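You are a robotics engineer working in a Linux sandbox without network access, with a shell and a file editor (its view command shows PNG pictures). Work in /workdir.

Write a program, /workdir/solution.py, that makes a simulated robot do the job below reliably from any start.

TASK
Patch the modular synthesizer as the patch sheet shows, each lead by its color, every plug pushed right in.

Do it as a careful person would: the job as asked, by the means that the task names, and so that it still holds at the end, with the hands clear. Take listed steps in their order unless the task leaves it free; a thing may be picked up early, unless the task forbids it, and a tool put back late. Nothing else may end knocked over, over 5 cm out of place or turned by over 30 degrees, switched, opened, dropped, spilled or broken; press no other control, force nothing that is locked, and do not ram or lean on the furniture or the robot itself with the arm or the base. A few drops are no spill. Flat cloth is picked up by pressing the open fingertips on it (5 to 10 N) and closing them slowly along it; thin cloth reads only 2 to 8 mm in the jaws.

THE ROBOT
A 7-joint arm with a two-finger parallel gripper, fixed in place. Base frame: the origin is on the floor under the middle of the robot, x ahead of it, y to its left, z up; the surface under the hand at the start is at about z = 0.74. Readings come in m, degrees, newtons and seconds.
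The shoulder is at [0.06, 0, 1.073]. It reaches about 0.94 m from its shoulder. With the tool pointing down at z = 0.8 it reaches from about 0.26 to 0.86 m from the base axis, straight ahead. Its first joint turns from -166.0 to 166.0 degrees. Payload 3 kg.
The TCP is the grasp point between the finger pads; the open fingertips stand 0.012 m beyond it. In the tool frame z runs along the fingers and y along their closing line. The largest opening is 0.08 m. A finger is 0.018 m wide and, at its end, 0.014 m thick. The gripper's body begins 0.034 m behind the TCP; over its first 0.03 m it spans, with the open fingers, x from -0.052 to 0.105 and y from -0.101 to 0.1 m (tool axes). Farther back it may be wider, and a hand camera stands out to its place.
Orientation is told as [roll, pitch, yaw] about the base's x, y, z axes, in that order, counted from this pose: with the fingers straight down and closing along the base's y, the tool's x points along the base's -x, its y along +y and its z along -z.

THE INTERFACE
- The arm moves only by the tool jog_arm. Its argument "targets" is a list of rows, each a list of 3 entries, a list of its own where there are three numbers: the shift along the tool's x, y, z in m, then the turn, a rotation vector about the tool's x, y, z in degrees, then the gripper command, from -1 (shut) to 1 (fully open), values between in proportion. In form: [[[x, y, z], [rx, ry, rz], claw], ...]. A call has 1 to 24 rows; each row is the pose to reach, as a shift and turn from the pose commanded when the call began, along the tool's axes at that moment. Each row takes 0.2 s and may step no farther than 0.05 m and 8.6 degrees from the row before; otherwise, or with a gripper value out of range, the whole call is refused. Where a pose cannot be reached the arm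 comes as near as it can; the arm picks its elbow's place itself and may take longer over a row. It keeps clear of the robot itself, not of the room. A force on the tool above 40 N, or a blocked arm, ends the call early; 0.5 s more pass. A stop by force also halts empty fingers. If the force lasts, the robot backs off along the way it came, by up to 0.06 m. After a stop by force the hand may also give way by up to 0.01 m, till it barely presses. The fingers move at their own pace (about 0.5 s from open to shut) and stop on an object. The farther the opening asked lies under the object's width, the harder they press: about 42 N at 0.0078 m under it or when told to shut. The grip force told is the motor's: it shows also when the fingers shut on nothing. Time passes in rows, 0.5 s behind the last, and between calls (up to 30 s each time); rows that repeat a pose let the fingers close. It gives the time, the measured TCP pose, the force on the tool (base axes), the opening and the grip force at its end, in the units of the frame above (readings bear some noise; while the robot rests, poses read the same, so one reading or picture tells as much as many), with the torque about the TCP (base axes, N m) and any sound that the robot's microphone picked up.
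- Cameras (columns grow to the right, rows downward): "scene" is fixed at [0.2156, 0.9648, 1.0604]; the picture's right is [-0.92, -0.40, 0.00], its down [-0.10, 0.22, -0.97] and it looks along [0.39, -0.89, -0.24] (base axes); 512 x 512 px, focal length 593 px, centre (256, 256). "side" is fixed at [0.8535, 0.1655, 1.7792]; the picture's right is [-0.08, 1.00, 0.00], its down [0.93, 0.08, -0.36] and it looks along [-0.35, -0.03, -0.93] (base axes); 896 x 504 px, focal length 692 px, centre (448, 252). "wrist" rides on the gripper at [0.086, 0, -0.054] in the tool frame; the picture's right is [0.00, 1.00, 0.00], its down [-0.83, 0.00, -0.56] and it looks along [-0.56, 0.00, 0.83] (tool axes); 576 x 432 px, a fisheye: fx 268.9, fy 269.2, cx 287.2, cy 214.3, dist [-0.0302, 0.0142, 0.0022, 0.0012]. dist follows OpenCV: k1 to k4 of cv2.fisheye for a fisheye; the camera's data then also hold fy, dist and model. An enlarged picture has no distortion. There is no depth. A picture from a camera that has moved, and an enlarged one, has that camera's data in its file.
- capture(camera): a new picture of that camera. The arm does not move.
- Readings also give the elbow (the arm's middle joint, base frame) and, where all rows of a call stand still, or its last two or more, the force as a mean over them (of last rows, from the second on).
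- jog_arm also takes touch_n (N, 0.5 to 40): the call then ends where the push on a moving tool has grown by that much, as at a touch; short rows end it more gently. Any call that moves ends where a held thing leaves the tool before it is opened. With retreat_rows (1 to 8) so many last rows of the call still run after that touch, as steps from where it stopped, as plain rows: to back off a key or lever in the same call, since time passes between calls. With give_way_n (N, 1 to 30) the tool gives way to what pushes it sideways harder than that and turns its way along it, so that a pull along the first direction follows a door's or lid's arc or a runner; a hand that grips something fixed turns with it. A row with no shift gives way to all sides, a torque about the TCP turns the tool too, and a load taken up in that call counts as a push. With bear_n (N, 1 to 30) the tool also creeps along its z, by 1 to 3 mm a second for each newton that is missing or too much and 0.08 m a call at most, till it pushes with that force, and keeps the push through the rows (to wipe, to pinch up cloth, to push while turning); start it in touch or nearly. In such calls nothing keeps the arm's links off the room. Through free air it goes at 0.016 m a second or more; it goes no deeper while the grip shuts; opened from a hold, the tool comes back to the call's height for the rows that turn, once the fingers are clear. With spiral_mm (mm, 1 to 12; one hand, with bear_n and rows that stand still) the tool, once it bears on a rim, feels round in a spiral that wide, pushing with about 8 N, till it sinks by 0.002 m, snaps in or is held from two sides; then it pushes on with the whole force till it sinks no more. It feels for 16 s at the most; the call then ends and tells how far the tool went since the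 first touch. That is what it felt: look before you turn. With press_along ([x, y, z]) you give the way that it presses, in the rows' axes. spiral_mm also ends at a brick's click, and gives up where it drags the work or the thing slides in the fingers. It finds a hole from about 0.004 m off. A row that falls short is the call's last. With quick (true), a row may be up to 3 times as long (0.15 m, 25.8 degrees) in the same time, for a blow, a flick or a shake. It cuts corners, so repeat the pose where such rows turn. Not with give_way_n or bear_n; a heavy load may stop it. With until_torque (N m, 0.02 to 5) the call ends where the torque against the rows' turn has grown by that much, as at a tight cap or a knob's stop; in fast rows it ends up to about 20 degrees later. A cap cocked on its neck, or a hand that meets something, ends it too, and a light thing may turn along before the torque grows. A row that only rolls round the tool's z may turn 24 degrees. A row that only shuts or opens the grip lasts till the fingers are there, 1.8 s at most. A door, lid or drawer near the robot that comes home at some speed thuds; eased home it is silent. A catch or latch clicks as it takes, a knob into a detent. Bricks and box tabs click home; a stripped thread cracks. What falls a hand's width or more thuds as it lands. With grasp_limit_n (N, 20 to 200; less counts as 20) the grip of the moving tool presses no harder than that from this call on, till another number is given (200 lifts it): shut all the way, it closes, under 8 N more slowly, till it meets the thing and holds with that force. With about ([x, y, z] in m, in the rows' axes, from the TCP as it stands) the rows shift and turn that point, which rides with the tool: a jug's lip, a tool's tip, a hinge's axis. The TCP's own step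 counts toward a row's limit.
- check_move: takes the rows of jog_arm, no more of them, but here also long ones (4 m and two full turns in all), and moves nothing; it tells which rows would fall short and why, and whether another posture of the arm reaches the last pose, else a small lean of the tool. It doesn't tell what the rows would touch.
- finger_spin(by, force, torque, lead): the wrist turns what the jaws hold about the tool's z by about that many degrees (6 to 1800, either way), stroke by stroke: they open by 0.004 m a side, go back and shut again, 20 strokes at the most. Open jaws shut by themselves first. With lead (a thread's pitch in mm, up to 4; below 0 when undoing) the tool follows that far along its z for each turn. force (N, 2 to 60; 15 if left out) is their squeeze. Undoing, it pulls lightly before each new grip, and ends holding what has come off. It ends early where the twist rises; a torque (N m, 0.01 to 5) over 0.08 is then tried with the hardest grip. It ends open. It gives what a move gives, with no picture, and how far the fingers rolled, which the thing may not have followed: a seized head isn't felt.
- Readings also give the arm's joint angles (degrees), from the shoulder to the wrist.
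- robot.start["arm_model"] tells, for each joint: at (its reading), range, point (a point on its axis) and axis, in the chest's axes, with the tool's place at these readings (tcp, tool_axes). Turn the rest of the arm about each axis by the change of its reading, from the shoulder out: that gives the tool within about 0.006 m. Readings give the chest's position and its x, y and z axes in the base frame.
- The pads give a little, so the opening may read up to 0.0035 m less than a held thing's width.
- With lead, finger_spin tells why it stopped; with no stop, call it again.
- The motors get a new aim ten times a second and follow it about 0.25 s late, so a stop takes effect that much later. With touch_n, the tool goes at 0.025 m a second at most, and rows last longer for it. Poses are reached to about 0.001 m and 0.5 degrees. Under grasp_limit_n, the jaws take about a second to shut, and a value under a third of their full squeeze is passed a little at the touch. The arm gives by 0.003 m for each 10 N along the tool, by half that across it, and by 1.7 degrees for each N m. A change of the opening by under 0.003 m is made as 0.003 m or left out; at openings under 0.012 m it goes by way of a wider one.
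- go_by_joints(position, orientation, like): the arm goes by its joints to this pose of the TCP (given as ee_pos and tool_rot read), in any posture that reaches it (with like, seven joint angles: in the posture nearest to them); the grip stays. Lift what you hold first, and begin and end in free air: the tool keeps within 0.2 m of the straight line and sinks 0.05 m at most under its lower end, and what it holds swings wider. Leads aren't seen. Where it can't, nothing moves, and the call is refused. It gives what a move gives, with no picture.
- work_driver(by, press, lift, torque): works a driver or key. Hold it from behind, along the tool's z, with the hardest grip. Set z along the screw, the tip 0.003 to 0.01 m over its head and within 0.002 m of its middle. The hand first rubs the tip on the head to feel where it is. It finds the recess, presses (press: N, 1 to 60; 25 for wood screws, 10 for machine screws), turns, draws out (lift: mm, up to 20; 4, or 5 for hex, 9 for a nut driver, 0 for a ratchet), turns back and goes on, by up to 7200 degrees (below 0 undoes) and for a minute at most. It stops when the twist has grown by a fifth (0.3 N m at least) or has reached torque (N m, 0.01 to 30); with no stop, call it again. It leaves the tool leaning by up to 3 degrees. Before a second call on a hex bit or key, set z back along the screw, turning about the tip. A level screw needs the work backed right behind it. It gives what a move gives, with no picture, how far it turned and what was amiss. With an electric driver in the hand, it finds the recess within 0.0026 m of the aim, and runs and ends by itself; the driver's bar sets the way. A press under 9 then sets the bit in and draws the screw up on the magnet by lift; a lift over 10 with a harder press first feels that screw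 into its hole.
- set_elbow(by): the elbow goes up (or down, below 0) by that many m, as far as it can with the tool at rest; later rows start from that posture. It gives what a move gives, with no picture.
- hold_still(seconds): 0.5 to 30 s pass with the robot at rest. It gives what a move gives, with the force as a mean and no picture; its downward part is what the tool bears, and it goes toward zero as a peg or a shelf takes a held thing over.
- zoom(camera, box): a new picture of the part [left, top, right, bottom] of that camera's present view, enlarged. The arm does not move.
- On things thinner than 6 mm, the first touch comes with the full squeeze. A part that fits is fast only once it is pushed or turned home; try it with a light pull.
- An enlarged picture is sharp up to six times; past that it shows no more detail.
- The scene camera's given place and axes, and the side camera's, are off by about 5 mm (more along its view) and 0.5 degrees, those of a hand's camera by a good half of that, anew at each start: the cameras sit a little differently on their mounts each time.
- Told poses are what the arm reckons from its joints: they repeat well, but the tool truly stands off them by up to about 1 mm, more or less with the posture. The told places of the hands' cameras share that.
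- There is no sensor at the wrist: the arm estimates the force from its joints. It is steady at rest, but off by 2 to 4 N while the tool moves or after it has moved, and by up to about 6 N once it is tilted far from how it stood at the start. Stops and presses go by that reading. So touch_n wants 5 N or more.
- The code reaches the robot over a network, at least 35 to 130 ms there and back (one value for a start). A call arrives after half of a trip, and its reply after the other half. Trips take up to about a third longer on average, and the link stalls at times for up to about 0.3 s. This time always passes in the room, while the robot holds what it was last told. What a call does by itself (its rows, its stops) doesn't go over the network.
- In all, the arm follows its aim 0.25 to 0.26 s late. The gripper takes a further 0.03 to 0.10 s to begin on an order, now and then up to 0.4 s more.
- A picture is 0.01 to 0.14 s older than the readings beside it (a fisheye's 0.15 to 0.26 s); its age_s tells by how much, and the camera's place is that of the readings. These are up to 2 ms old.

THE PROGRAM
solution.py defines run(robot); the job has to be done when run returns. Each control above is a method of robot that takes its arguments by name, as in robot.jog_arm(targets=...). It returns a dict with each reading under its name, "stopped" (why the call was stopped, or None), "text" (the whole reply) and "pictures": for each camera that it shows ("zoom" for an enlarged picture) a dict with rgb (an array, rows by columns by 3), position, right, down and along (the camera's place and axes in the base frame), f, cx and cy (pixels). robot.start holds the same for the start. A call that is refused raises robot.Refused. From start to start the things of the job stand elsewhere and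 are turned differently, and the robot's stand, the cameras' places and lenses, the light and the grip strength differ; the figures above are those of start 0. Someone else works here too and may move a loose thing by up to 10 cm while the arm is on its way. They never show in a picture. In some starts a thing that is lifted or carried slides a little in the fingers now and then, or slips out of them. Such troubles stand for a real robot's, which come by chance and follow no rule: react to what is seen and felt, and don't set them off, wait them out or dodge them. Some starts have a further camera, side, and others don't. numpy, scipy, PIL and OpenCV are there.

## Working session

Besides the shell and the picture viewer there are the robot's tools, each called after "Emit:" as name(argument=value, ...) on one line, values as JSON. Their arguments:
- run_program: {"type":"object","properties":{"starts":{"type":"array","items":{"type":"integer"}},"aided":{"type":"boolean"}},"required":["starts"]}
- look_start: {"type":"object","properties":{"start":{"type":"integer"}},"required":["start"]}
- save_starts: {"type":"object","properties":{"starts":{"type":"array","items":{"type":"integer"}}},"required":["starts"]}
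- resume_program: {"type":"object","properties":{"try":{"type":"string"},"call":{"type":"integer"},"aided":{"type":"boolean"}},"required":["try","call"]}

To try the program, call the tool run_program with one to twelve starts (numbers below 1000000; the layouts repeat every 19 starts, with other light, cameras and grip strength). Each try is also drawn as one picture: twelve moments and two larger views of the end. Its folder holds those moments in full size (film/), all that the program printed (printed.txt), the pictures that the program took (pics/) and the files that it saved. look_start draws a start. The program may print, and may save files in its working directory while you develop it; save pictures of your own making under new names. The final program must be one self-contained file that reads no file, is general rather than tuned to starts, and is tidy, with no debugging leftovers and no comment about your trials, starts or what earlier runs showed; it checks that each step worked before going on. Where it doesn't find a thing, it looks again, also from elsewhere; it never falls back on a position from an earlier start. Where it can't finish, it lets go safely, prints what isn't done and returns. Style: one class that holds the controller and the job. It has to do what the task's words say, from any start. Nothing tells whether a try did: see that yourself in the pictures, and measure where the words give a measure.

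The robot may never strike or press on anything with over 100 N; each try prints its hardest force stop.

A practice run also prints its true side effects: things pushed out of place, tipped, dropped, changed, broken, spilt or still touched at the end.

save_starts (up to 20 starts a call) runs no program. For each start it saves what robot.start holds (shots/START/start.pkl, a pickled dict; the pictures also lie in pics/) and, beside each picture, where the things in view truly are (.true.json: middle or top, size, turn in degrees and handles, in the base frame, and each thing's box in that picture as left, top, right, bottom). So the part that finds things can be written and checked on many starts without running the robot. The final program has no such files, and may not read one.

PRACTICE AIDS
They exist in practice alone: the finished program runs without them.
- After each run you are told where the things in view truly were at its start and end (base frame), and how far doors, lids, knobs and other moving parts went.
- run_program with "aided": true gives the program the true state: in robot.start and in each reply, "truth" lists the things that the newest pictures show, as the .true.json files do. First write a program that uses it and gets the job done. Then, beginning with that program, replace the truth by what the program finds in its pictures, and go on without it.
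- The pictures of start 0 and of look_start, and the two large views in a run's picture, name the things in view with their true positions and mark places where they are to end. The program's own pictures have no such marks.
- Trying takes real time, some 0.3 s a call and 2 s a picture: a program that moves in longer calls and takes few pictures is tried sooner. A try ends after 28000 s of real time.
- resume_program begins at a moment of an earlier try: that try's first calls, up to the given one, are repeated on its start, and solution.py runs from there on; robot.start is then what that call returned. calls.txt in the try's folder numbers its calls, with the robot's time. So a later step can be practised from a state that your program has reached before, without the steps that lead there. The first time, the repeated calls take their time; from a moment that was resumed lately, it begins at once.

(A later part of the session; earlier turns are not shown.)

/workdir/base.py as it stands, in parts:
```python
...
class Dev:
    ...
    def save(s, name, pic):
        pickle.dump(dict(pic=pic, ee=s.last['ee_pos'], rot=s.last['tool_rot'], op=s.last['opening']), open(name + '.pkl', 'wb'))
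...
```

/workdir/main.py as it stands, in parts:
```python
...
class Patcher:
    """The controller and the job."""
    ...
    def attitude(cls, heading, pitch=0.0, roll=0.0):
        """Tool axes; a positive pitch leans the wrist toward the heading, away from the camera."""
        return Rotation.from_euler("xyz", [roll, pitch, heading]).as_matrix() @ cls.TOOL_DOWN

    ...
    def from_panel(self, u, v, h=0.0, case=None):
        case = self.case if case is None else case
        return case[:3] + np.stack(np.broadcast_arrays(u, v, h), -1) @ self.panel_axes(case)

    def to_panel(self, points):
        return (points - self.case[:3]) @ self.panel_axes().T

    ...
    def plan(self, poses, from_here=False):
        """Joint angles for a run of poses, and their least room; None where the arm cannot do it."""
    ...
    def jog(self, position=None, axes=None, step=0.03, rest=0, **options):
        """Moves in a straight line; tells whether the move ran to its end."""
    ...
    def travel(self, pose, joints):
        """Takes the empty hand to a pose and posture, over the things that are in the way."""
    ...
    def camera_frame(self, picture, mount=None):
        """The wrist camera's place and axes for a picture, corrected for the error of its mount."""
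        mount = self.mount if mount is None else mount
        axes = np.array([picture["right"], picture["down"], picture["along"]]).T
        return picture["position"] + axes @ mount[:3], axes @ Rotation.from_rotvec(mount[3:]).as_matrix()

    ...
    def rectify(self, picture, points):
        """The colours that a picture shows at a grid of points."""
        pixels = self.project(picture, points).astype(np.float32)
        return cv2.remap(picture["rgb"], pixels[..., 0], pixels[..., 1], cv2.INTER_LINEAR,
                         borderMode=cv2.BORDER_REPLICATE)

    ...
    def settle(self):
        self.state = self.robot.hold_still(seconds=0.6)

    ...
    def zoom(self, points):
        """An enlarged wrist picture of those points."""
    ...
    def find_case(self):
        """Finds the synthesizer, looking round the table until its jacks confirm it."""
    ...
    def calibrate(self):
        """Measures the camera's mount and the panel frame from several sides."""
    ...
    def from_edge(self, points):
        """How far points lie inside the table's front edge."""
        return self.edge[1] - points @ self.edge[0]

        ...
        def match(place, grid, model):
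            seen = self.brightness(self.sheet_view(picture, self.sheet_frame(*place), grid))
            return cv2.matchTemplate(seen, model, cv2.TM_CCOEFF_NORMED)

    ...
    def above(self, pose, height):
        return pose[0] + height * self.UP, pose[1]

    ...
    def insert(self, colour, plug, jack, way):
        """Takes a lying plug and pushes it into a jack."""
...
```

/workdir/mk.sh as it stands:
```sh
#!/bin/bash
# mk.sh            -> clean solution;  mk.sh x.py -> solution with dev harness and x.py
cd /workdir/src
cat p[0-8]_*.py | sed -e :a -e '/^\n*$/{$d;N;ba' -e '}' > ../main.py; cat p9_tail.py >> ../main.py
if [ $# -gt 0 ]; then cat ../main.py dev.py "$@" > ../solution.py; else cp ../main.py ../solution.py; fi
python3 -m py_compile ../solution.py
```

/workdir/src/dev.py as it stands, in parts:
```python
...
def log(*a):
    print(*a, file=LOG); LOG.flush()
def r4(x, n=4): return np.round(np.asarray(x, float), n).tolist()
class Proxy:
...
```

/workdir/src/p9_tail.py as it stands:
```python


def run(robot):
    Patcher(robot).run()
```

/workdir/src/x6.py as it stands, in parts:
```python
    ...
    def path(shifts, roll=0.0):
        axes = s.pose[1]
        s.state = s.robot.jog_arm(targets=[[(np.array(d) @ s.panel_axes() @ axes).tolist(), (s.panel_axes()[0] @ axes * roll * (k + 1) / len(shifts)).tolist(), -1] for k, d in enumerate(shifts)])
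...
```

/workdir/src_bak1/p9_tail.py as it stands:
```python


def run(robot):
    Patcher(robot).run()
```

```bash
cd /workdir; sed -n '/^move_case/,/^begin_lead TROUBLE/p' runs/023_start12/log.txt | sed 's/ q\[.*\]//' | grep -v '^fit_\|^plan_' | cut -c1-150 | sed -n '1,75p' | grep -n '' | sed -n '8,75p' | cut -d: -f2-; ls runs/023_start12/pics | head -50 | tr '\n' ' '
```

```text
   [77] capture
find_case [0.4413, 0.3979, 0.787, 0.6924] 
   [78] go_ t88.9 p[0.1869, 0.408, 0.9747] r[-0.2, 14.1, 39.7] F[0.9, 0.0, 1.1] op0.08 
   [80] capture
   [81] zoom
   [82] zoom
   [83] go_ t92.1 p[0.2048, 0.3642, 0.9126] r[-0.1, 2.9, 79.8] F[-0.8, 0.4, 0.9] op0.08 
   [85] zoom
   [86] go_ t95.0 p[0.1891, 0.3855, 0.9129] r[-0.3, 2.1, 39.8] F[0.6, -1.4, 0.2] op0.08 
   [87] go_ t96.8 p[0.1714, 0.4054, 0.9128] r[0.1, 2.9, -0.5] F[0.5, -1.2, 0.8] op0.08 
   [89] zoom
   [90] go_ t100.1 p[0.1722, 0.3938, 0.9128] r[0.0, 2.0, 39.8] F[0.5, 0.6, -0.1] op0.08 
   [91] go_ t101.7 p[0.1741, 0.3822, 0.9126] r[0.0, 2.9, 79.9] F[0.4, 0.1, -0.5] op0.08 
   [93] zoom
   [94] go_ t104.7 p[0.158, 0.4024, 0.9129] r[-0.2, 2.0, 39.6] F[1.0, -1.7, -0.2] op0.08 
   [95] go_ t106.5 p[0.1403, 0.4228, 0.9121] r[0.2, 2.8, -0.4] F[0.4, -0.6, 0.5] op0.08 
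   [97] zoom
find_plugs ('blue', ['[-164, 152, -40] hd21 tl1 cr0.00 err[0.3, -1.0, -0.8] T0', '[-178, 188, -41] hd21 tl0 cr0.00 err[0.6, -0.7, -0.3] T0']) 
caught_at None 
   [98] jog t109.8 p[0.1402, 0.4227, 0.9121] r[0.2, 2.8, -0.3] F[0.4, -0.7, 0.5] op0.05 
   [99] go_ t111.5 p[0.1511, 0.4297, 0.8512] r[-9.3, 25.8, 27.9] F[1.1, 0.6, -0.5] op0.05 
   [100] go_ t113.2 p[0.1857, 0.4306, 0.8213] r[0.0, 44.2, 60.9] F[0.7, -0.7, 0.7] op0.05 
   [102] zoom
   [103] jog t115.9 p[0.1859, 0.4306, 0.7814] r[-0.1, 44.2, 60.8] F[0.3, -0.8, 0.7] op0.023 
   [104] jog t118.7 p[0.1852, 0.4308, 0.7561] r[-0.1, 44.2, 60.8] F[0.5, -0.2, 0.5] op0.023 
   [105] zoom
   [106] jog t120.2 p[0.1852, 0.4308, 0.7562] r[-0.1, 44.2, 60.8] F[0.3, -0.1, 0.7] op0.0106 
take ('blue', [0, 44, 21], '[-178, 188, -41] hd21 tl0', 'err[-0.2, -0.3, 0.0] T0') 
   [107] jog t121.1 p[0.1855, 0.4304, 0.7959] r[-0.2, 44.2, 60.8] F[1.6, -0.6, 0.0] op0.0106 
   [108] jog t125.6 p[0.1866, 0.4308, 0.8927] r[0.5, 44.3, 61.2] F[1.4, 0.0, -1.0] op0.0106 
   [109] jog t130.0 p[0.1856, 0.4308, 0.9873] r[-0.2, 44.6, 60.6] F[2.8, 1.4, -7.9] op0.0106 
   [110] go_ t130.8 p[0.1856, 0.4309, 0.9878] r[-0.2, 44.5, 60.6] F[2.7, 1.2, -7.2] op0.0106 
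   [111] jog t135.2 p[0.1859, 0.4299, 1.0884] r[0.0, 44.0, 60.8] F[0.9, -0.7, 0.1] op0.0106 
   [112] go_ t136.0 p[0.1862, 0.4311, 1.0866] r[0.0, 44.0, 60.7] F[0.9, -1.0, 0.9] op0.0106 
   [113] go_ t137.2 p[0.2333, 0.3344, 1.085] r[0.0, 44.2, 54.0] F[0.6, 0.8, 1.0] op0.0106 
   [114] go_ t139.1 p[0.2812, 0.2387, 1.0845] r[0.0, 44.3, 46.7] F[1.5, 0.5, 1.0] op0.0106 
   [115] go_ t140.2 p[0.3286, 0.1424, 1.0848] r[-0.3, 44.8, 39.4] F[2.0, -1.6, -0.5] op0.0106 
   [116] go_ t142.4 p[0.37, 0.1861, 1.0277] r[0.1, 22.1, 39.7] F[1.9, -0.3, -0.8] op0.0106 
   [117] go_ t144.0 p[0.4118, 0.2297, 0.9704] r[0.2, -0.5, 39.6] F[-0.2, 0.1, 1.2] op0.0106 
   [118] go_by_joints REFUSED it found no way there; nothing moved [[0.45, 0.27, 0.91], [0.0, -22.81, 39.67], [93.6, 2.19, -53.21, 153.68, 31.31, 2.56
   [118] jog t145.9 p[0.452, 0.2751, 0.9118] r[-0.1, -22.8, 39.6] F[-1.0, -0.6, -0.2] op0.0106 
   [119] go_by_joints REFUSED it found no way there; nothing moved [[0.49, 0.32, 0.86], [0.0, -45.31, 39.67], [98.76, 33.01, -55.88, 134.32, 146.38, 2
   [119] jog t147.3 p[0.4947, 0.3176, 0.855] r[-0.3, -45.2, 40.0] F[-3.0, 0.1, -0.7] op0.0106 
   [121] zoom
sight_hole ('FILTER OUT', False) 
   [122] zoom
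sight_tip ([-1.2, -0.8, 0.4], 'T', 18) 
   [123] jog t151.5 p[0.4941, 0.3172, 0.9053] r[-0.3, -45.0, 40.1] F[-2.8, -1.9, -2.0] op0.0106 
put_aside  
begin_lead TROUBLE the plug did not find its jack
000_scene.json 000_scene.png 000_side.json 000_side.png 000_wrist.json 000_wrist.png 001_wrist.json 001_wrist.png 004_wrist.json 004_wrist.png 008_wrist.json 008_wrist.png 009_zoom.json 009_zoom.png 010_zoom.json 010_zoom.png 013_wrist.json 013_wrist.png 014_zoom.json 014_zoom.png 015_zoom.json 015_zoom.png 019_wrist.json 019_wrist.png 020_zoom.json 020_zoom.png 021_zoom.json 021_zoom.png 026_wrist.json 026_wrist.png 027_zoom.json 027_zoom.png 028_zoom.json 028_zoom.png 031_zoom.json 031_zoom.png 035_zoom.json 035_zoom.png 038_wrist.json 038_wrist.png 042_wrist.json 042_wrist.png 047_wrist.json 047_wrist.png 050_wrist.json 050_wrist.png 051_zoom.json 051_zoom.png 052_zoom.json 052_zoom.png 
```

```bash
cd /workdir; cat > t22.py <<'EOF'
import sys, json, numpy as np, cv2
from PIL import Image
sys.path.insert(0, '.')
import pickle
from main import Patcher
class R: pass
def load(run, name):
    d = json.load(open(f'runs/{run}/pics/{name}.json')); d['rgb'] = np.array(Image.open(f'runs/{run}/pics/{name}.png').convert('RGB'))
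    for k in ('position', 'right', 'down', 'along'): d[k] = np.array(d[k])
    return d
def patcher(n):
    r = R(); r.start = pickle.load(open(f'shots/{n}/start.pkl', 'rb')); return Patcher(r)
def top(s, pic, case, u=(-0.25, 0.1), v=(0.05, 0.33), z=0.742, cell=0.0006):
    s.case = np.array(case)
    U, V = np.meshgrid(np.arange(u[1], u[0], -cell), np.arange(v[1], v[0], -cell), indexing='ij')
    im = s.rectify(pic, s.from_panel(U, V, z - 0.787)).copy()
    def px(a, b): return (int((v[1] - b) / cell), int((u[1] - a) / cell))
    cv2.rectangle(im, px(-0.074, -0.205), px(0.074, 0.205), (255, 255, 0), 1)
    for sg in (1, -1): cv2.circle(im, px(-0.055, sg * 0.17), int(0.008 / cell), (255, 0, 0), 1)
    return im
if __name__ == '__main__':
    s = patcher(12)
    a = top(s, load('023_start12', '050_wrist'), [0.4172, 0.4227, 0.787, 0.6611])
    b = top(s, load('023_start12', '080_wrist'), [0.4413, 0.3979, 0.787, 0.6924])
    s = patcher(11)
    import os
    print([f for f in sorted(os.listdir('runs/023_start11/pics')) if f.endswith('wrist.png')][:20])
    Image.fromarray(np.hstack([a, b])).save('view/a.png')
EOF
./mk.sh; python3 t22.py
```

```text
Traceback (most recent call last):
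  File "/workdir/t22.py", line 24, in <module>
    b = top(s, load('023_start12', '080_wrist'), [0.4413, 0.3979, 0.787, 0.6924])
               ~~~~^^^^^^^^^^^^^^^^^^^^^^^^^^^^
  File "/workdir/t22.py", line 8, in load
    d = json.load(open(f'runs/{run}/pics/{name}.json')); d['rgb'] = np.array(Image.open(f'runs/{run}/pics/{name}.png').convert('RGB'))
                  ~~~~^^^^^^^^^^^^^^^^^^^^^^^^^^^^^^^^
FileNotFoundError: [Errno 2] No such file or directory: 'runs/023_start12/pics/080_wrist.json'
```

View /workdir/view/a.png

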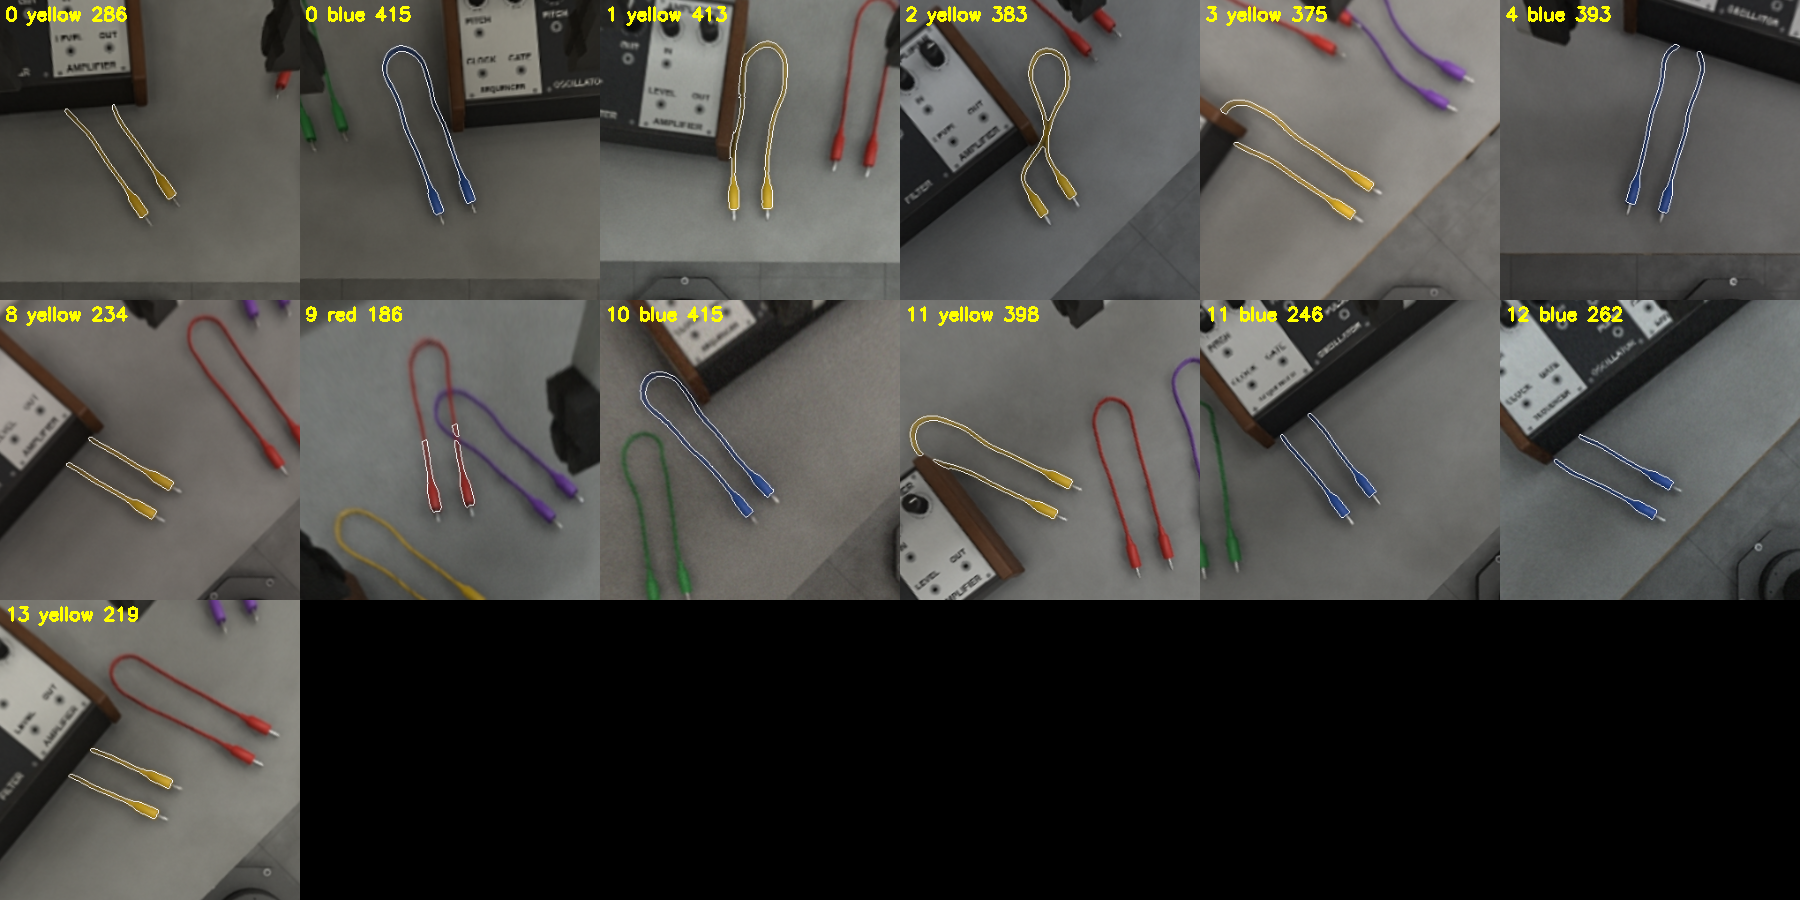

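```bash
cd /workdir; ls runs/023_start12/pics | grep wrist.png | head -14 | tr '\n' ' '; ls runs/023_start12/pics | wc -l; sed -n '72,84p' runs/023_start12/calls.txt; sed -i 's/080_wrist/081_wrist/' t22.py; python3 t22.py
```

```text
000_wrist.png 001_wrist.png 004_wrist.png 008_wrist.png 013_wrist.png 019_wrist.png 026_wrist.png 038_wrist.png 042_wrist.png 047_wrist.png 050_wrist.png 086_wrist.png 087_wrist.png 091_wrist.png 2628
72 83.1 s hold_still
73 83.2 s capture
74 83.3 s capture
75 85.2 s go_by_joints
76 86.4 s hold_still
77 86.5 s capture
78 88.9 s go_by_joints
79 90.1 s hold_still
80 90.2 s capture
81 90.3 s zoom
82 90.4 s zoom
83 92.1 s go_by_joints
84 93.2 s hold_stillTraceback (most recent call last):
  File "/workdir/t22.py", line 24, in <module>
    b = top(s, load('023_start12', '081_wrist'), [0.4413, 0.3979, 0.787, 0.6924])
               ~~~~^^^^^^^^^^^^^^^^^^^^^^^^^^^^
  File "/workdir/t22.py", line 8, in load
    d = json.load(open(f'runs/{run}/pics/{name}.json')); d['rgb'] = np.array(Image.open(f'runs/{run}/pics/{name}.png').convert('RGB'))
                  ~~~~^^^^^^^^^^^^^^^^^^^^^^^^^^^^^^^^
FileNotFoundError: [Errno 2] No such file or directory: 'runs/023_start12/pics/081_wrist.json'
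```

```bash
cd /workdir; python3 - <<'EOF'
import json,os
for f in sorted(os.listdir('runs/023_start12/pics')):
    if f.endswith('wrist.json') and int(f.split('_')[0])<110 and len(f.split('_')[0])==3:
        d=json.load(open('runs/023_start12/pics/'+f)); print(f, [round(x,3) for x in d['position']], d.get('t'), d.get('age_s'))
EOF
```

```text
000_wrist.json [0.434, 0.034, 1.078] None 0.204
001_wrist.json [0.434, 0.034, 1.078] None 0.188
004_wrist.json [0.392, 0.206, 1.078] None 0.21
008_wrist.json [0.325, 0.351, 1.075] None 0.197
013_wrist.json [0.327, 0.385, 0.991] None 0.188
019_wrist.json [0.358, 0.344, 0.991] None 0.212
026_wrist.json [0.216, 0.267, 0.986] None 0.202
038_wrist.json [0.076, 0.576, 1.086] None 0.202
042_wrist.json [0.483, 0.056, 1.085] None 0.193
047_wrist.json [0.315, 0.343, 1.058] None 0.193
050_wrist.json [0.132, 0.362, 1.048] None 0.212
086_wrist.json [0.316, 0.344, 1.058] None 0.2
087_wrist.json [0.316, 0.344, 1.058] None 0.187
091_wrist.json [0.322, 0.297, 1.078] None 0.199
094_wrist.json [0.134, 0.363, 1.048] None 0.205
```

```bash
cd /workdir; sed -i 's/081_wrist/094_wrist/' t22.py; python3 t22.py
```

```text
['000_wrist.png', '001_wrist.png', '004_wrist.png', '008_wrist.png', '013_wrist.png', '019_wrist.png', '024_wrist.png', '037_wrist.png', '041_wrist.png', '046_wrist.png', '049_wrist.png', '086_wrist.png', '087_wrist.png', '091_wrist.png', '094_wrist.png', '1061_wrist.png', '1064_wrist.png', '1107_wrist.png', '1110_wrist.png', '1162_wrist.png']
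```

View /workdir/view/a.png

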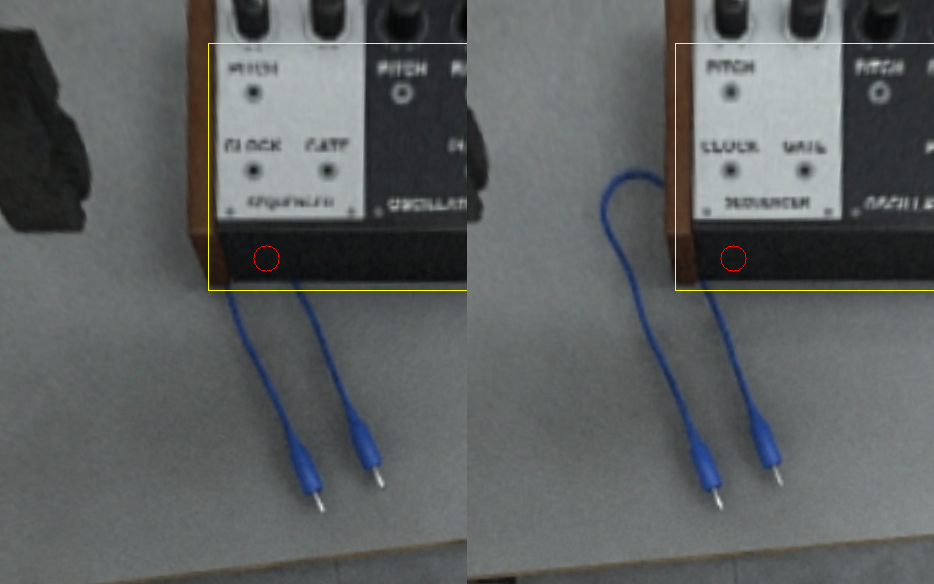

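```bash
cd /workdir; uniq -c runs/023_start14/printed.txt | cut -c1-100 | head -50; L=$(grep -n 'no place to look' runs/023_start14/log.txt | head -1 | cut -d: -f1); echo $L; grep -n 'go_\|jog' runs/023_start14/log.txt | awk -F: -v L=$L '$1<L' | tail -8 | cut -c1-230; grep 'go_\|jog' runs/023_start14/log.txt | tail -3 | cut -c1-200; grep -c REFUSED runs/023_start14/log.txt
```

```text
      4 blue lead: no loose plug was found
      4 red lead: no loose plug was found
      4 blue lead: no loose plug was found
      4 red lead: no loose plug was found
      4 blue lead: no loose plug was found
      4 red lead: no loose plug was found
      2 green lead: something was under the fingers
      6 purple lead: no place to look from
      1 any lead: no place to look from
      1 blue lead: no place to look from
      6 purple lead: no place to look from
      1 any lead: no place to look from
      1 blue lead: no place to look from
      2 yellow lead: no place to look from
      2 green lead: no place to look from
      7 purple lead: no place to look from
      1 any lead: no place to look from
      1 blue lead: no place to look from
      2 yellow lead: no place to look from
      2 green lead: no place to look from
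      1 purple lead: no place to look from
      1 any lead: no place to look from
      1 Not done: yellow plug in SEQUENCER PITCH, yellow plug in OSCILLATOR PITCH, green plug in SEQ
2129
2121:   [2331] go_by_joints REFUSED it found no way there; nothing moved [[0.2, 0.37, 0.92], [0.17, -45.65, 44.78], [-38.59, 93.66, 85.94, 172.43, -140.16, 91.33, 87.14]]
2122:   [2331] go_by_joints REFUSED it found no way there; nothing moved [[0.2, 0.37, 0.92], [0.17, -45.65, 44.78], [-38.59, 93.66, 85.94, 172.43, -140.16, 91.33, 87.14]]
2123:   [2331] go_by_joints REFUSED it found no way there; nothing moved [[0.2, 0.37, 0.92], [0.17, -45.65, 44.78], [-38.59, 93.66, 85.94, 172.43, -140.16, 91.33, 87.14]]
2124:   [2331] go_by_joints REFUSED it found no way there; nothing moved [[0.2, 0.37, 0.92], [0.17, -45.65, 44.78], [-38.59, 93.66, 85.94, 172.43, -140.16, 91.33, 87.14]]
2125:   [2331] go_by_joints REFUSED it found no way there; nothing moved [[0.2, 0.37, 0.92], [0.17, -45.65, 44.78], [-38.59, 93.66, 85.94, 172.43, -140.16, 91.33, 87.14]]
2126:   [2331] go_by_joints REFUSED it found no way there; nothing moved [[0.2, 0.37, 1.08], [0.17, -45.65, 44.78], [-27.68, 98.36, 122.76, 165.8, -107.2, 104.45, 82.03]]
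2127:   [2331] go_by_joints REFUSED it found no way there; nothing moved [[0.2, 0.37, 0.92], [0.17, -45.65, 44.78], [-38.59, 93.66, 85.94, 172.43, -140.16, 91.33, 87.14]]
2128:   [2331] go_by_joints REFUSED it found no way there; nothing moved [[0.2, 0.37, 0.92], [0.17, -45.65, 44.78], [-38.59, 93.66, 85.94, 172.43, -140.16, 91.33, 87.14]]
   [2491] jog t3373.3 p[0.2249, 0.3458, 0.8978] r[-0.5, -45.4, 45.5] F[0.3, 0.5, 0.1] op0.0802 q[-49, 87, 81, 174, -144, 80, 85] 
   [2492] jog t3375.1 p[0.2249, 0.3458, 0.8978] r[-0.5, -45.4, 45.5] F[0.2, 0.5, 0.1] op0.0802 q[-49, 87, 81, 174, -144, 80, 85] 
   [2493] jog t3375.9 p[0.2249, 0.3458, 0.8978] r[-0.5, -45.4, 45.5] F[0.3, 0.5, 0.1] op0.0802 q[-49, 87, 81, 174, -144, 80, 85] 
619
```

```bash
cd /workdir; L=$(grep -n '\[2331\]' runs/023_start14/log.txt | head -1 | cut -d: -f1); head -$L runs/023_start14/log.txt | tail -34 | grep -v 'zoom\|^plan' | sed 's/ op0.0[0-9]*//' | cut -c1-200
```

```text
   [2326] go_by_joints REFUSED it found no way there; nothing moved [[0.2, 0.37, 0.92], [0.17, -45.65, 44.78], [-38.59, 93.66, 85.94, 172.43, -140.16, 91.33, 87.14]]
   [2326] go_by_joints REFUSED it found no way there; nothing moved [[0.2, 0.37, 1.08], [0.17, -45.65, 44.78], [-27.68, 98.36, 122.76, 165.8, -107.2, 104.45, 82.03]]
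   [2326] go_by_joints REFUSED it found no way there; nothing moved [[0.2, 0.37, 0.92], [0.17, -45.65, 44.78], [-38.59, 93.66, 85.94, 172.43, -140.16, 91.33, 87.14]]
   [2326] go_by_joints REFUSED it found no way there; nothing moved [[0.2, 0.37, 0.92], [0.17, -45.65, 44.78], [-38.59, 93.66, 85.94, 172.43, -140.16, 91.33, 87.14]]
   [2326] jog t3031.7 p[0.196, 0.3704, 0.908] r[0.1, -45.6, 44.8] F[-1.0, -0.1, 0.9] q[-39, 93, 83, 172, -143, 91, 88] 
   [2327] jog t3032.5 p[0.196, 0.3704, 0.908] r[0.1, -45.6, 44.8] F[-1.0, -0.2, 0.9] q[-39, 93, 83, 172, -143, 91, 88] 
   [2328] jog t3033.7 p[0.196, 0.3704, 0.908] r[0.1, -45.6, 44.8] F[-1.0, -0.1, 0.9] q[-39, 93, 83, 172, -143, 91, 88] 
   [2329] go_by_joints REFUSED it found no way there; nothing moved [[0.2, 0.37, 0.92], [0.17, -45.65, 44.78], [-38.59, 93.66, 85.94, 172.43, -140.16, 91.33, 87.14]]
   [2329] go_by_joints REFUSED it found no way there; nothing moved [[0.2, 0.37, 0.92], [0.17, -45.65, 44.78], [-38.59, 93.66, 85.94, 172.43, -140.16, 91.33, 87.14]]
   [2329] go_by_joints REFUSED it found no way there; nothing moved [[0.2, 0.37, 0.92], [0.17, -45.65, 44.78], [-38.59, 93.66, 85.94, 172.43, -140.16, 91.33, 87.14]]
   [2329] go_by_joints REFUSED it found no way there; nothing moved [[0.2, 0.37, 1.08], [0.17, -45.65, 44.78], [-27.68, 98.36, 122.76, 165.8, -107.2, 104.45, 82.03]]
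   [2329] go_by_joints REFUSED it found no way there; nothing moved [[0.2, 0.37, 0.92], [0.17, -45.65, 44.78], [-38.59, 93.66, 85.94, 172.43, -140.16, 91.33, 87.14]]
   [2329] go_by_joints REFUSED it found no way there; nothing moved [[0.2, 0.37, 0.92], [0.17, -45.65, 44.78], [-38.59, 93.66, 85.94, 172.43, -140.16, 91.33, 87.14]]
   [2329] go_by_joints REFUSED it found no way there; nothing moved [[0.2, 0.37, 0.92], [0.17, -45.65, 44.78], [-38.59, 93.66, 85.94, 172.43, -140.16, 91.33, 87.14]]
   [2329] go_by_joints REFUSED it found no way there; nothing moved [[0.2, 0.37, 0.92], [0.17, -45.65, 44.78], [-38.59, 93.66, 85.94, 172.43, -140.16, 91.33, 87.14]]
   [2329] go_by_joints REFUSED it found no way there; nothing moved [[0.2, 0.37, 0.92], [0.17, -45.65, 44.78], [-38.59, 93.66, 85.94, 172.43, -140.16, 91.33, 87.14]]
   [2329] go_by_joints REFUSED it found no way there; nothing moved [[0.2, 0.37, 0.92], [0.17, -45.65, 44.78], [-38.59, 93.66, 85.94, 172.43, -140.16, 91.33, 87.14]]
   [2329] go_by_joints REFUSED it found no way there; nothing moved [[0.2, 0.37, 0.92], [0.17, -45.65, 44.78], [-38.59, 93.66, 85.94, 172.43, -140.16, 91.33, 87.14]]
   [2329] go_by_joints REFUSED it found no way there; nothing moved [[0.2, 0.37, 0.92], [0.17, -45.65, 44.78], [-38.59, 93.66, 85.94, 172.43, -140.16, 91.33, 87.14]]
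   [2329] go_by_joints REFUSED it found no way there; nothing moved [[0.2, 0.37, 0.92], [0.17, -45.65, 44.78], [-38.59, 93.66, 85.94, 172.43, -140.16, 91.33, 87.14]]
   [2329] go_by_joints REFUSED it found no way there; nothing moved [[0.2, 0.37, 0.92], [0.17, -45.65, 44.78], [-38.59, 93.66, 85.94, 172.43, -140.16, 91.33, 87.14]]
   [2329] go_by_joints REFUSED it found no way there; nothing moved [[0.2, 0.37, 0.92], [0.17, -45.65, 44.78], [-38.59, 93.66, 85.94, 172.43, -140.16, 91.33, 87.14]]
   [2329] go_by_joints REFUSED it found no way there; nothing moved [[0.2, 0.37, 1.0], [0.17, -45.65, 44.78], [-35.4, 96.99, 105.49, 171.29, -121.81, 97.21, 84.29]]
   [2329] go_by_joints REFUSED it found no way there; nothing moved [[0.2, 0.37, 1.0], [0.17, -45.65, 44.78], [-35.4, 96.99, 105.49, 171.29, -121.81, 97.21, 84.29]]
   [2329] go_by_joints REFUSED it found no way there; nothing moved [[0.2, 0.37, 1.0], [0.17, -45.65, 44.78], [-35.4, 96.99, 105.49, 171.29, -121.81, 97.21, 84.29]]
   [2329] go_by_joints REFUSED it found no way there; nothing moved [[0.2, 0.37, 0.92], [0.17, -45.65, 44.78], [-38.59, 93.66, 85.94, 172.43, -140.16, 91.33, 87.14]]
   [2329] go_by_joints REFUSED it found no way there; nothing moved [[0.2, 0.37, 0.92], [0.17, -45.65, 44.78], [-38.59, 93.66, 85.94, 172.43, -140.16, 91.33, 87.14]]
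   [2329] go_by_joints REFUSED it found no way there; nothing moved [[0.2, 0.37, 0.92], [0.17, -45.65, 44.78], [-38.59, 93.66, 85.94, 172.43, -140.16, 91.33, 87.14]]
   [2329] go_by_joints REFUSED it found no way there; nothing moved [[0.2, 0.37, 1.0], [0.17, -45.65, 44.78], [-35.4, 96.99, 105.49, 171.29, -121.81, 97.21, 84.29]]
   [2329] go_by_joints REFUSED it found no way there; nothing moved [[0.2, 0.37, 0.92], [0.17, -45.65, 44.78], [-38.59, 93.66, 85.94, 172.43, -140.16, 91.33, 87.14]]
   [2329] go_by_joints REFUSED it found no way there; nothing moved [[0.2, 0.37, 0.92], [0.17, -45.65, 44.78], [-38.59, 93.66, 85.94, 172.43, -140.16, 91.33, 87.14]]
   [2329] jog t3038.7 p[0.196, 0.3704, 0.908] r[0.1, -45.6, 44.8] F[-1.0, -0.1, 0.9] q[-39, 93, 83, 172, -143, 91, 88] 
   [2330] jog t3039.5 p[0.196, 0.3704, 0.908] r[0.1, -45.6, 44.8] F[-1.0, -0.1, 0.9] q[-39, 93, 83, 172, -143, 91, 88] 
   [2331] go_by_joints REFUSED it found no way there; nothing moved [[0.2, 0.37, 1.08], [0.17, -45.65, 44.78], [-27.68, 98.36, 122.76, 165.8, -107.2, 104.45, 82.03]]
```

```bash
cd /workdir; L=$(grep -n 'something was under' runs/023_start14/log.txt | tail -1 | cut -d: -f1); L=$(grep -n 'q\[-39, 93' runs/023_start14/log.txt | head -1 | cut -d: -f1); head -$L runs/023_start14/log.txt | tail -32 | grep -v 'zoom\|^plan' | sed 's/ op0.0[0-9]*//; s/it found no way there; nothing moved//' | cut -c1-170; python3 -c "
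import pickle,numpy as np
s=pickle.load(open('shots/14/start.pkl','rb')); print(np.round(s['arm_model']['range']).tolist())"
```

```text
find_plugs ('green', ['[-128, 126, -28] hd-13 tl32 cr0.00 err[0.9, 0.0, -1.9] T32']) 
   [2298] jog t2985.6 p[0.0493, 0.4134, 0.912] r[0.0, 2.7, 4.8] F[-1.0, 1.2, 0.6] q[35, -11, 58, 152, 21, 35, 70] 
   [2299] go_ t2987.5 p[0.0053, 0.3455, 0.8512] r[-20.3, 21.5, 22.8] F[-1.0, 0.2, 0.0] q[14, 28, 75, 147, -18, 55, 82] 
   [2300] go_ t2989.4 p[0.0919, 0.4194, 0.92] r[0.1, 12.7, 31.5] F[0.1, -0.1, 0.6] q[-10, 68, 93, 141, -60, 73, 94] 
   [2301] go_ t2990.6 p[0.0905, 0.4194, 0.8332] r[0.0, 12.8, 31.6] F[-0.8, 0.2, 1.4] q[-5, 70, 80, 141, -71, 66, 96] 
   [2304] jog t2993.3 p[0.0922, 0.4189, 0.7937] r[0.0, 12.8, 31.6] F[-1.0, -0.4, -1.2] q[-3, 71, 74, 140, -76, 63, 97] 
   [2305] jog t2996.2 p[0.0912, 0.4194, 0.7685] r[0.0, 12.8, 31.5] F[-0.5, 0.5, -0.3] q[0, 72, 70, 138, -78, 61, 97] 
   [2307] jog t2997.8 p[0.0911, 0.4194, 0.7685] r[0.0, 13.1, 31.6] F[-0.4, 0.8, -0.4] q[0, 72, 70, 138, -78, 61, 97] 
take ('green', [0, 13, -13], '[-127, 126, -28] hd-13 tl32', 'err[0.3, 0.1, -2.0] T32') 
   [2308] jog t2998.8 p[0.0914, 0.4193, 0.8086] r[0.0, 13.1, 31.6] F[-0.8, 0.1, -0.2] q[-3, 71, 76, 140, -74, 64, 96] 
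   [2309] jog t3001.8 p[0.0909, 0.4184, 0.8681] r[0.0, 13.1, 31.6] F[-0.6, 0.5, -0.2] q[-7, 68, 85, 142, -66, 69, 95] 
   [2310] go_ t3003.2 p[0.1411, 0.4335, 0.918] r[1.9, -16.2, 37.8] F[0.7, -0.4, 0.2] q[-16, 62, 96, 149, -88, 69, 99] 
   [2311] go_ t3004.6 p[0.1918, 0.4472, 0.9672] r[0.3, -45.2, 44.8] F[0.1, 0.0, 1.2] q[-25, 60, 102, 156, -115, 70, 103] 
   [2312] go_ t3005.7 p[0.2125, 0.4691, 0.9175] r[0.0, -45.2, 44.8] F[0.8, 0.2, 0.8] q[-18, 60, 90, 151, -124, 69, 106] 
   [2313] go_ t3006.9 p[0.2247, 0.3998, 0.8547] r[-0.1, -45.5, 44.8] F[0.0, -0.4, 1.1] q[-26, 62, 80, 160, -139, 67, 110] 
sight_hole ('ENVELOPE GATE', [0.0, -0.0, 0.1]) 
sight_tip ([0.7, 0.1, -0.8], 'T', 0) 
   [2317] jog t3010.0 p[0.2244, 0.3992, 0.8236] r[-0.1, -45.5, 44.8] F[0.5, 0.2, 1.2] q[-23, 64, 74, 159, -145, 69, 112] 
   [2318] jog t3011.2 p[0.2244, 0.3993, 0.8226] r[-0.1, -45.5, 44.8] F[-0.1, 0.6, 1.4] q[-23, 64, 74, 159, -145, 69, 112] 
   [2319] jog t3014.4 p[0.2247, 0.3993, 0.8143] r[-0.2, -45.6, 44.9] F[1.9, -1.3, 5.3] q[-21, 65, 72, 158, -147, 69, 112] 
feel_for (True, [0, -46, 0]) 
   [2320] jog t3018.4 p[0.2245, 0.3991, 0.8055] r[0.0, -46.1, 44.8] F[2.6, -6.0, 24.5] q[-22, 69, 70, 158, -150, 72, 110]  heard: snap
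   [2321] jog t3019.6 p[0.2247, 0.3992, 0.8057] r[0.1, -45.6, 44.8] F[-0.1, -1.9, 7.6] q[-22, 69, 70, 158, -150, 71, 110] 
push True 
   [2322] jog t3021.4 p[0.2247, 0.3992, 0.8057] r[0.1, -45.6, 44.8] F[0.6, 0.0, 1.6] q[-22, 69, 70, 158, -150, 71, 110] 
   [2323] jog t3023.0 p[0.2047, 0.3798, 0.8314] r[0.1, -45.6, 44.8] F[-0.8, -0.3, 1.3] q[-27, 67, 75, 164, -146, 73, 110] 
   [2324] jog t3025.0 p[0.1961, 0.3704, 0.9082] r[0.1, -45.5, 44.8] F[-1.1, 0.0, 0.9] q[-39, 93, 83, 172, -143, 91, 88] 
[[-164.0, 164.0], [-99.0, 99.0], [-164.0, 164.0], [6.0, 174.0], [-164.0, 164.0], [-33.0, 179.0], [-209.0, 119.0]]
```

```bash
cd /workdir; for s in 8 11 17; do echo == $s; grep -A1 '^plan_shift.*\], True' runs/023_start$s/log.txt | head -0; L=$(grep -n '^plan_shift.*\], True' runs/023_start$s/log.txt | head -1 | cut -d: -f1); tail -n +$L runs/023_start$s/log.txt | sed -n '/^take/,/^begin_lead/p' | head -12 | sed 's/ q\[.*\]//; s/ r\[[^]]*\]//' | cut -c1-150; done; grep -B5 'something was under' runs/023_start5/log.txt runs/023_start14/log.txt | grep -v zoom | cut -d/ -f3- | sed 's/ q\[.*\]//' | cut -c8-170 | head -24
```

```text
== 8
take ('yellow', [0, 0, 8], '[-159, -156, -41] hd9 tl0', 'err[0.7, -0.3, 0.0] T0') 
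   [107] jog t131.8 p[0.4213, 0.2269, 0.7654] F[0.6, 3.2, -0.3] op0.0107 
   [108] jog t134.5 p[0.4335, 0.1793, 0.7792] F[3.1, 11.0, -2.8] op0.0107 
   [109] jog t137.3 p[0.4445, 0.1287, 0.7928] F[0.2, 10.8, -3.0] op0.0107 
   [110] jog t140.1 p[0.4572, 0.079, 0.8067] F[-1.8, 9.3, -4.3] op0.0107 
   [111] jog t142.8 p[0.4714, 0.0268, 0.8218] F[-1.0, 3.1, 0.5] op0.0107 
   [112] go_ t143.7 p[0.4699, 0.0303, 0.8205] F[0.0, 0.7, 2.3] op0.0107 
   [113] jog t146.5 p[0.5174, 0.0349, 0.7937] F[-2.0, -0.3, 0.7] op0.0107 
   [114] jog t147.3 p[0.5166, 0.0345, 0.7716] F[1.4, -0.9, 1.4] op0.0107 
   [115] jog t149.1 p[0.5171, 0.0349, 0.754] F[-0.1, -1.2, 2.0] op0.0107 
   [116] jog t150.5 p[0.5171, 0.035, 0.754] F[0.0, -1.1, 2.1] op0.0228 
   [117] jog t151.8 p[0.5167, 0.0354, 0.8191] F[-0.2, -0.4, -1.0] op0.0228 
== 11
take ('blue', [0, 0, 21], '[-172, 69, -41] hd21 tl0', 'err[0.6, -0.4, 0.0] T0') 
   [141] jog t163.0 p[0.2572, 0.5589, 0.7662] F[-0.2, -1.6, 0.8] op0.0109 
   [142] jog t165.5 p[0.2115, 0.5473, 0.7793] F[-0.2, 2.1, 0.2] op0.0109 
   [143] jog t168.1 p[0.1655, 0.5365, 0.7921] F[2.7, 2.9, -1.2] op0.0109 
   [144] jog t170.6 p[0.1213, 0.5252, 0.8067] F[8.2, 6.5, -2.1] op0.0109 
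   [145] jog t173.2 p[0.0734, 0.512, 0.8183] F[9.0, 6.5, -1.6] op0.0109 
   [146] jog t177.0 p[0.1234, 0.5668, 0.7955] F[1.1, 0.5, 0.5] op0.0109 
   [147] jog t177.8 p[0.127, 0.5677, 0.771] F[0.9, -1.0, 1.7] op0.0109 
   [148] jog t179.6 p[0.1278, 0.5677, 0.7542] F[2.2, 2.4, 0.9] op0.0109 
   [149] jog t180.9 p[0.1278, 0.5677, 0.7542] F[2.2, 2.4, 1.0] op0.0229 
   [150] jog t182.1 p[0.1277, 0.5669, 0.819] F[0.5, 0.9, 0.7] op0.0229 
begin_lead ========== 
== 17
take ('blue', [0, 0, 9], '[-163, 139, -41] hd9 tl0', 'err[-0.0, -0.5, 0.0] T0') 
   [143] jog t177.8 p[0.1671, 0.5662, 0.7643] F[1.6, 2.6, 0.1] op0.0109 
   [144] jog t180.6 p[0.1359, 0.5276, 0.7799] F[6.4, 6.1, -2.0] op0.0109 
   [145] jog t183.5 p[0.1037, 0.4874, 0.7927] F[6.1, 5.8, -2.6] op0.0109 
   [146] jog t186.2 p[0.0722, 0.4491, 0.8069] F[6.2, 5.7, -4.0] op0.0109 
   [147] jog t188.9 p[0.0412, 0.4088, 0.8215] F[7.0, 6.3, -2.2] op0.0109 
   [148] jog t193.0 p[0.086, 0.4766, 0.808] F[-1.8, -1.9, 1.1] op0.0109 
   [149] jog t197.1 p[0.1354, 0.5445, 0.7932] F[-1.5, -2.5, 1.9] op0.0109 
   [150] jog t197.9 p[0.1357, 0.5457, 0.7716] F[-1.1, -1.4, 1.6] op0.0109 
   [151] jog t199.8 p[0.1363, 0.5451, 0.7542] F[-1.7, -1.5, 2.0] op0.0109 
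   [152] jog t201.4 p[0.1363, 0.545, 0.7542] F[-1.4, -0.7, 1.6] op0.0229 
   [153] jog t202.7 p[0.1362, 0.5444, 0.8188] F[-1.1, -0.3, 1.3] op0.0229 
-   [554] jog t773.7 p[-0.018, 0.6078, 0.9127] r[0.2, 2.9, 17.2] F[1.0, 0.5, 0.2] op0.0497 
-   [555] go_ t774.9 p[0.0134, 0.6504, 0.819] r[-0.1, -0.3, 37.0] F[1.5, -0.5, 0.4] op0.0497 
-   [558] jog t777.6 p[0.0126, 0.6491, 0.7778] r[0.0, -0.4, 37.2] F[0.3, 0.3, -1.1] op0.0227 
-   [559] jog t779.8 p[0.0124, 0.6504, 0.764] r[-0.1, -0.4, 37.2] F[0.5, -0.2, -0.8] op0.0227 stopped in row 8: the force on the tool changed by as much a
:take TROUBLE something was under the fingers
:begin_lead TROUBLE something was under the fingers

-   [587] jog t811.7 p[-0.0186, 0.6074, 0.9123] r[-0.1, 3.1, 17.1] F[0.4, -0.5, -0.7] op0.0497 
-   [588] go_ t812.9 p[0.0244, 0.6258, 0.8198] r[0.0, -0.4, 37.8] F[-0.8, 1.9, 0.2] op0.0497 
-   [591] jog t815.5 p[0.0236, 0.6251, 0.778] r[-0.1, -0.7, 37.9] F[0.0, -0.3, -0.8] op0.0227 
-   [592] jog t817.5 p[0.0245, 0.625, 0.7637] r[-0.1, -0.6, 37.9] F[-0.1, -1.1, 0.8] op0.0227 stopped in row 7: the force on the tool changed by as much a
:take TROUBLE something was under the fingers
:begin_lead TROUBLE something was under the fingers

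-   [930] go_ t1276.2 p[0.1092, 0.579, 0.9204] r[-0.1, -0.1, 147.4] F[1.9, -0.2, 2.7] op0.05 
-   [931] go_ t1277.2 p[0.1096, 0.5789, 0.8399] r[-0.1, -0.1, 147.2] F[0.4, -0.8, -0.9] op0.05 
-   [934] jog t1281.2 p[0.1084, 0.5794, 0.8013] r[0.4, -0.1, -151.6] F[-0.3, -2.9, 5.4] op0.0367 
-   [935] jog t1282.4 p[0.1087, 0.5795, 0.8013] r[0.4, 0.0, -151.6] F[2.1, -1.8, 2.5] op0.0371 stopped in row 3: the force on the tool changed by as much a
:take TROUBLE something was under the fingers
:begin_lead TROUBLE something was under the fingers

-   [2177] jog t2815.8 p[-0.1232, 0.6086, 0.9128] r[-0.3, 2.9, 4.6] F[1.1, 1.0, 0.6] op0.0502 
-   [2178] go_ t2817.7 p[-0.0718, 0.6138, 0.8196] r[-0.2, -0.6, 53.3] F[-0.6, 0.6, 0.3] op0.0502 
-   [2181] jog t2820.4 p[-0.0727, 0.6142, 0.7775] r[0.2, -0.8, 53.2] F[0.1, 0.4, 0.2] op0.0232 
```

```bash
cd /workdir; cat > t23.py <<'EOF'
from t22 import *
import re, os
def overviews(run):
    """(case, picture) at each find_plugs, by matching the log's captures with the wrist pictures."""
    names = sorted([f[:-4] for f in os.listdir(f'runs/{run}/pics') if f.endswith('wrist.png')], key=lambda f: int(f.split('_')[0]))[1:]
    out, k, case, last = [], 0, None, None
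    for line in open(f'runs/{run}/log.txt'):
        if line.rstrip().endswith('] capture'): last = names[k]; k += 1
        m = re.match(r'fit_panel \((\d+), \[[^]]*\], (\[[^]]*\])', line)
        if m and int(m.group(1)) >= 3: case = eval(m.group(2))
        if line.startswith('find_plugs'): out.append((case, last, line))
    return out
if __name__ == '__main__':
    rows = []
    for n, idx in ((11, (0, 1, 2, 3, 4)), (17, (0, 1, 2, 3, 4))):
        s = patcher(n); run = f'023_start{n}'; o = overviews(run)
        rows.append(np.hstack([top(s, load(run, o[i][1]), o[i][0], u=(-0.22, 0.0), v=(0.04, 0.26)) for i in idx]))
    Image.fromarray(np.vstack(rows)).save('view/a.png')
EOF
python3 t23.py
```

```text
(no output)
```

View /workdir/view/a.png

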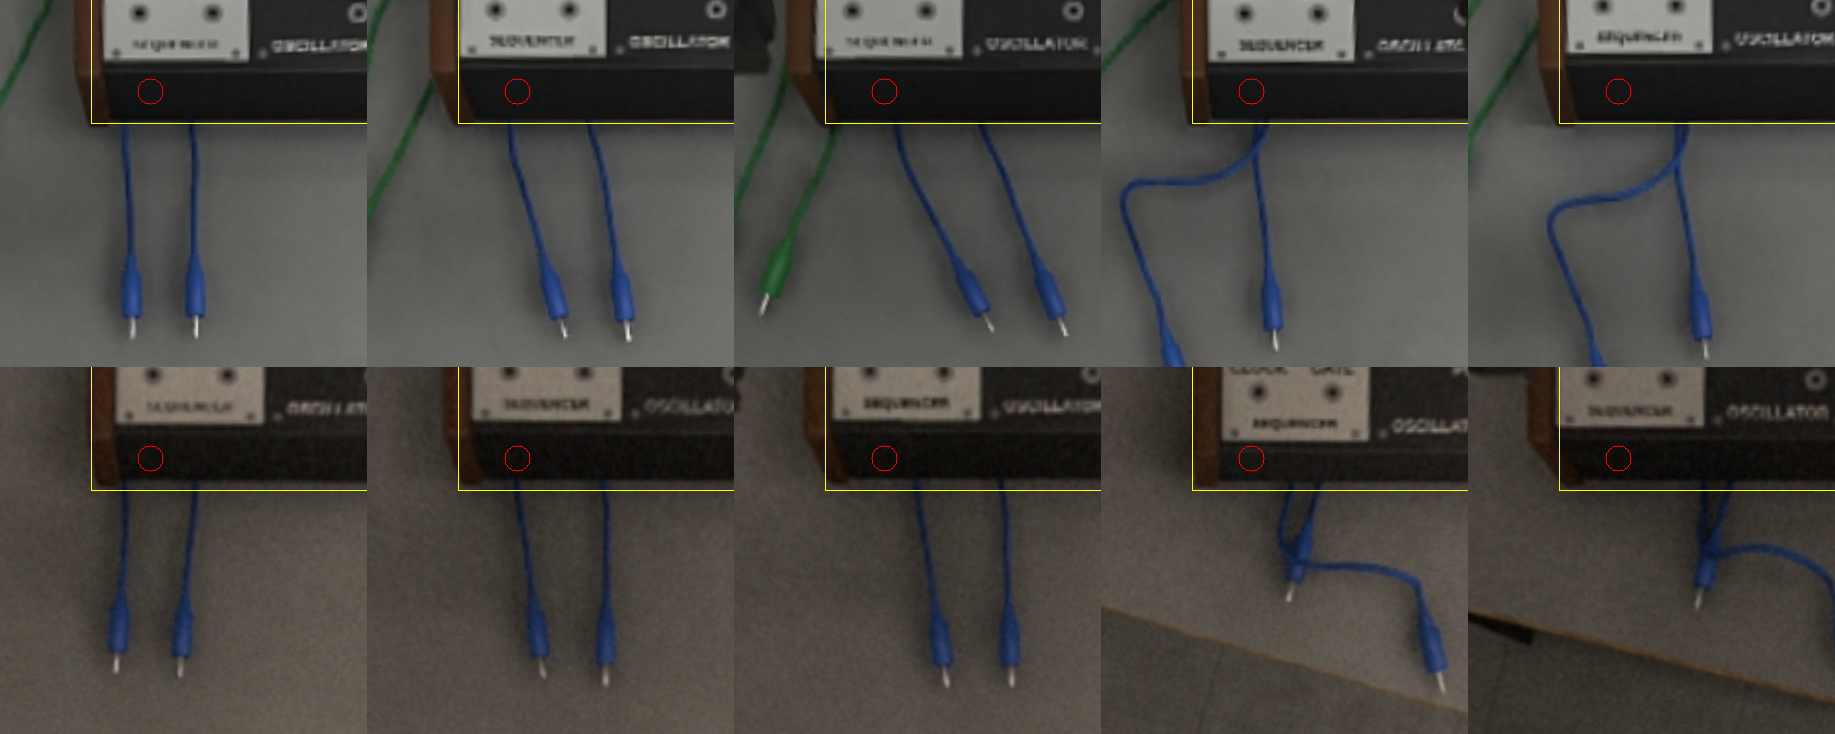

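```bash
cd /workdir; cat > src/x7.py <<'EOF'

def run(robot):
    from PIL import Image
    s = Patcher(Proxy(robot))
    s.find_case(); s.calibrate()
    out = []
    for v, h, turn in ((0.1, 0.003, 0), (0.1, 0.012, 0), (0.0, 0.003, 0), (0.0, 0.003, 0.5)):
        axes = s.attitude(s.case[3] + turn, -0.8)
        for u in (-0.26, -0.28, -0.3, -0.32, -0.34, -0.36, -0.38):
            eye = s.from_panel(u, v - 0.1 * turn, h - 0.047)
            if s.from_edge(eye) < -0.045: break
        pose = (eye - axes @ np.array([0.086, 0, -0.054]), axes)
        course, room = s.plan([s.above(pose, 0.12), pose])
        log('UP', v, u, room)
        if not course: continue
        s.travel(s.above(pose, 0.12), course[0])
        s.jog(*pose, step=0.005, touch_n=6, rest=2); s.settle()
        for vv in (0.15, 0.0, -0.15):
            pic = s.zoom(s.from_panel(-0.07, vv + np.array([-0.07, 0.07]), -0.04))
            U, V = np.meshgrid(np.arange(0.02, -0.01, -0.0002), np.arange(vv + 0.075, vv - 0.075, -0.0002), indexing='ij')
            out.append(s.rectify(pic, s.from_panel(-0.05, V, U - 0.047)))
        log('UP eye', r4(s.to_panel(s.camera_frame(pic)[0])))
        s.jog(*s.above(s.pose, 0.12))
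    im = np.vstack([np.hstack([o[:150, :750] for o in out[k:k + 3]]) for k in range(0, len(out), 3)])
    Image.fromarray((255 * (im / 255.) ** 0.5).astype(np.uint8)).save('under.png')
EOF
./mk.sh x7.py
```

```text
(no output)
```

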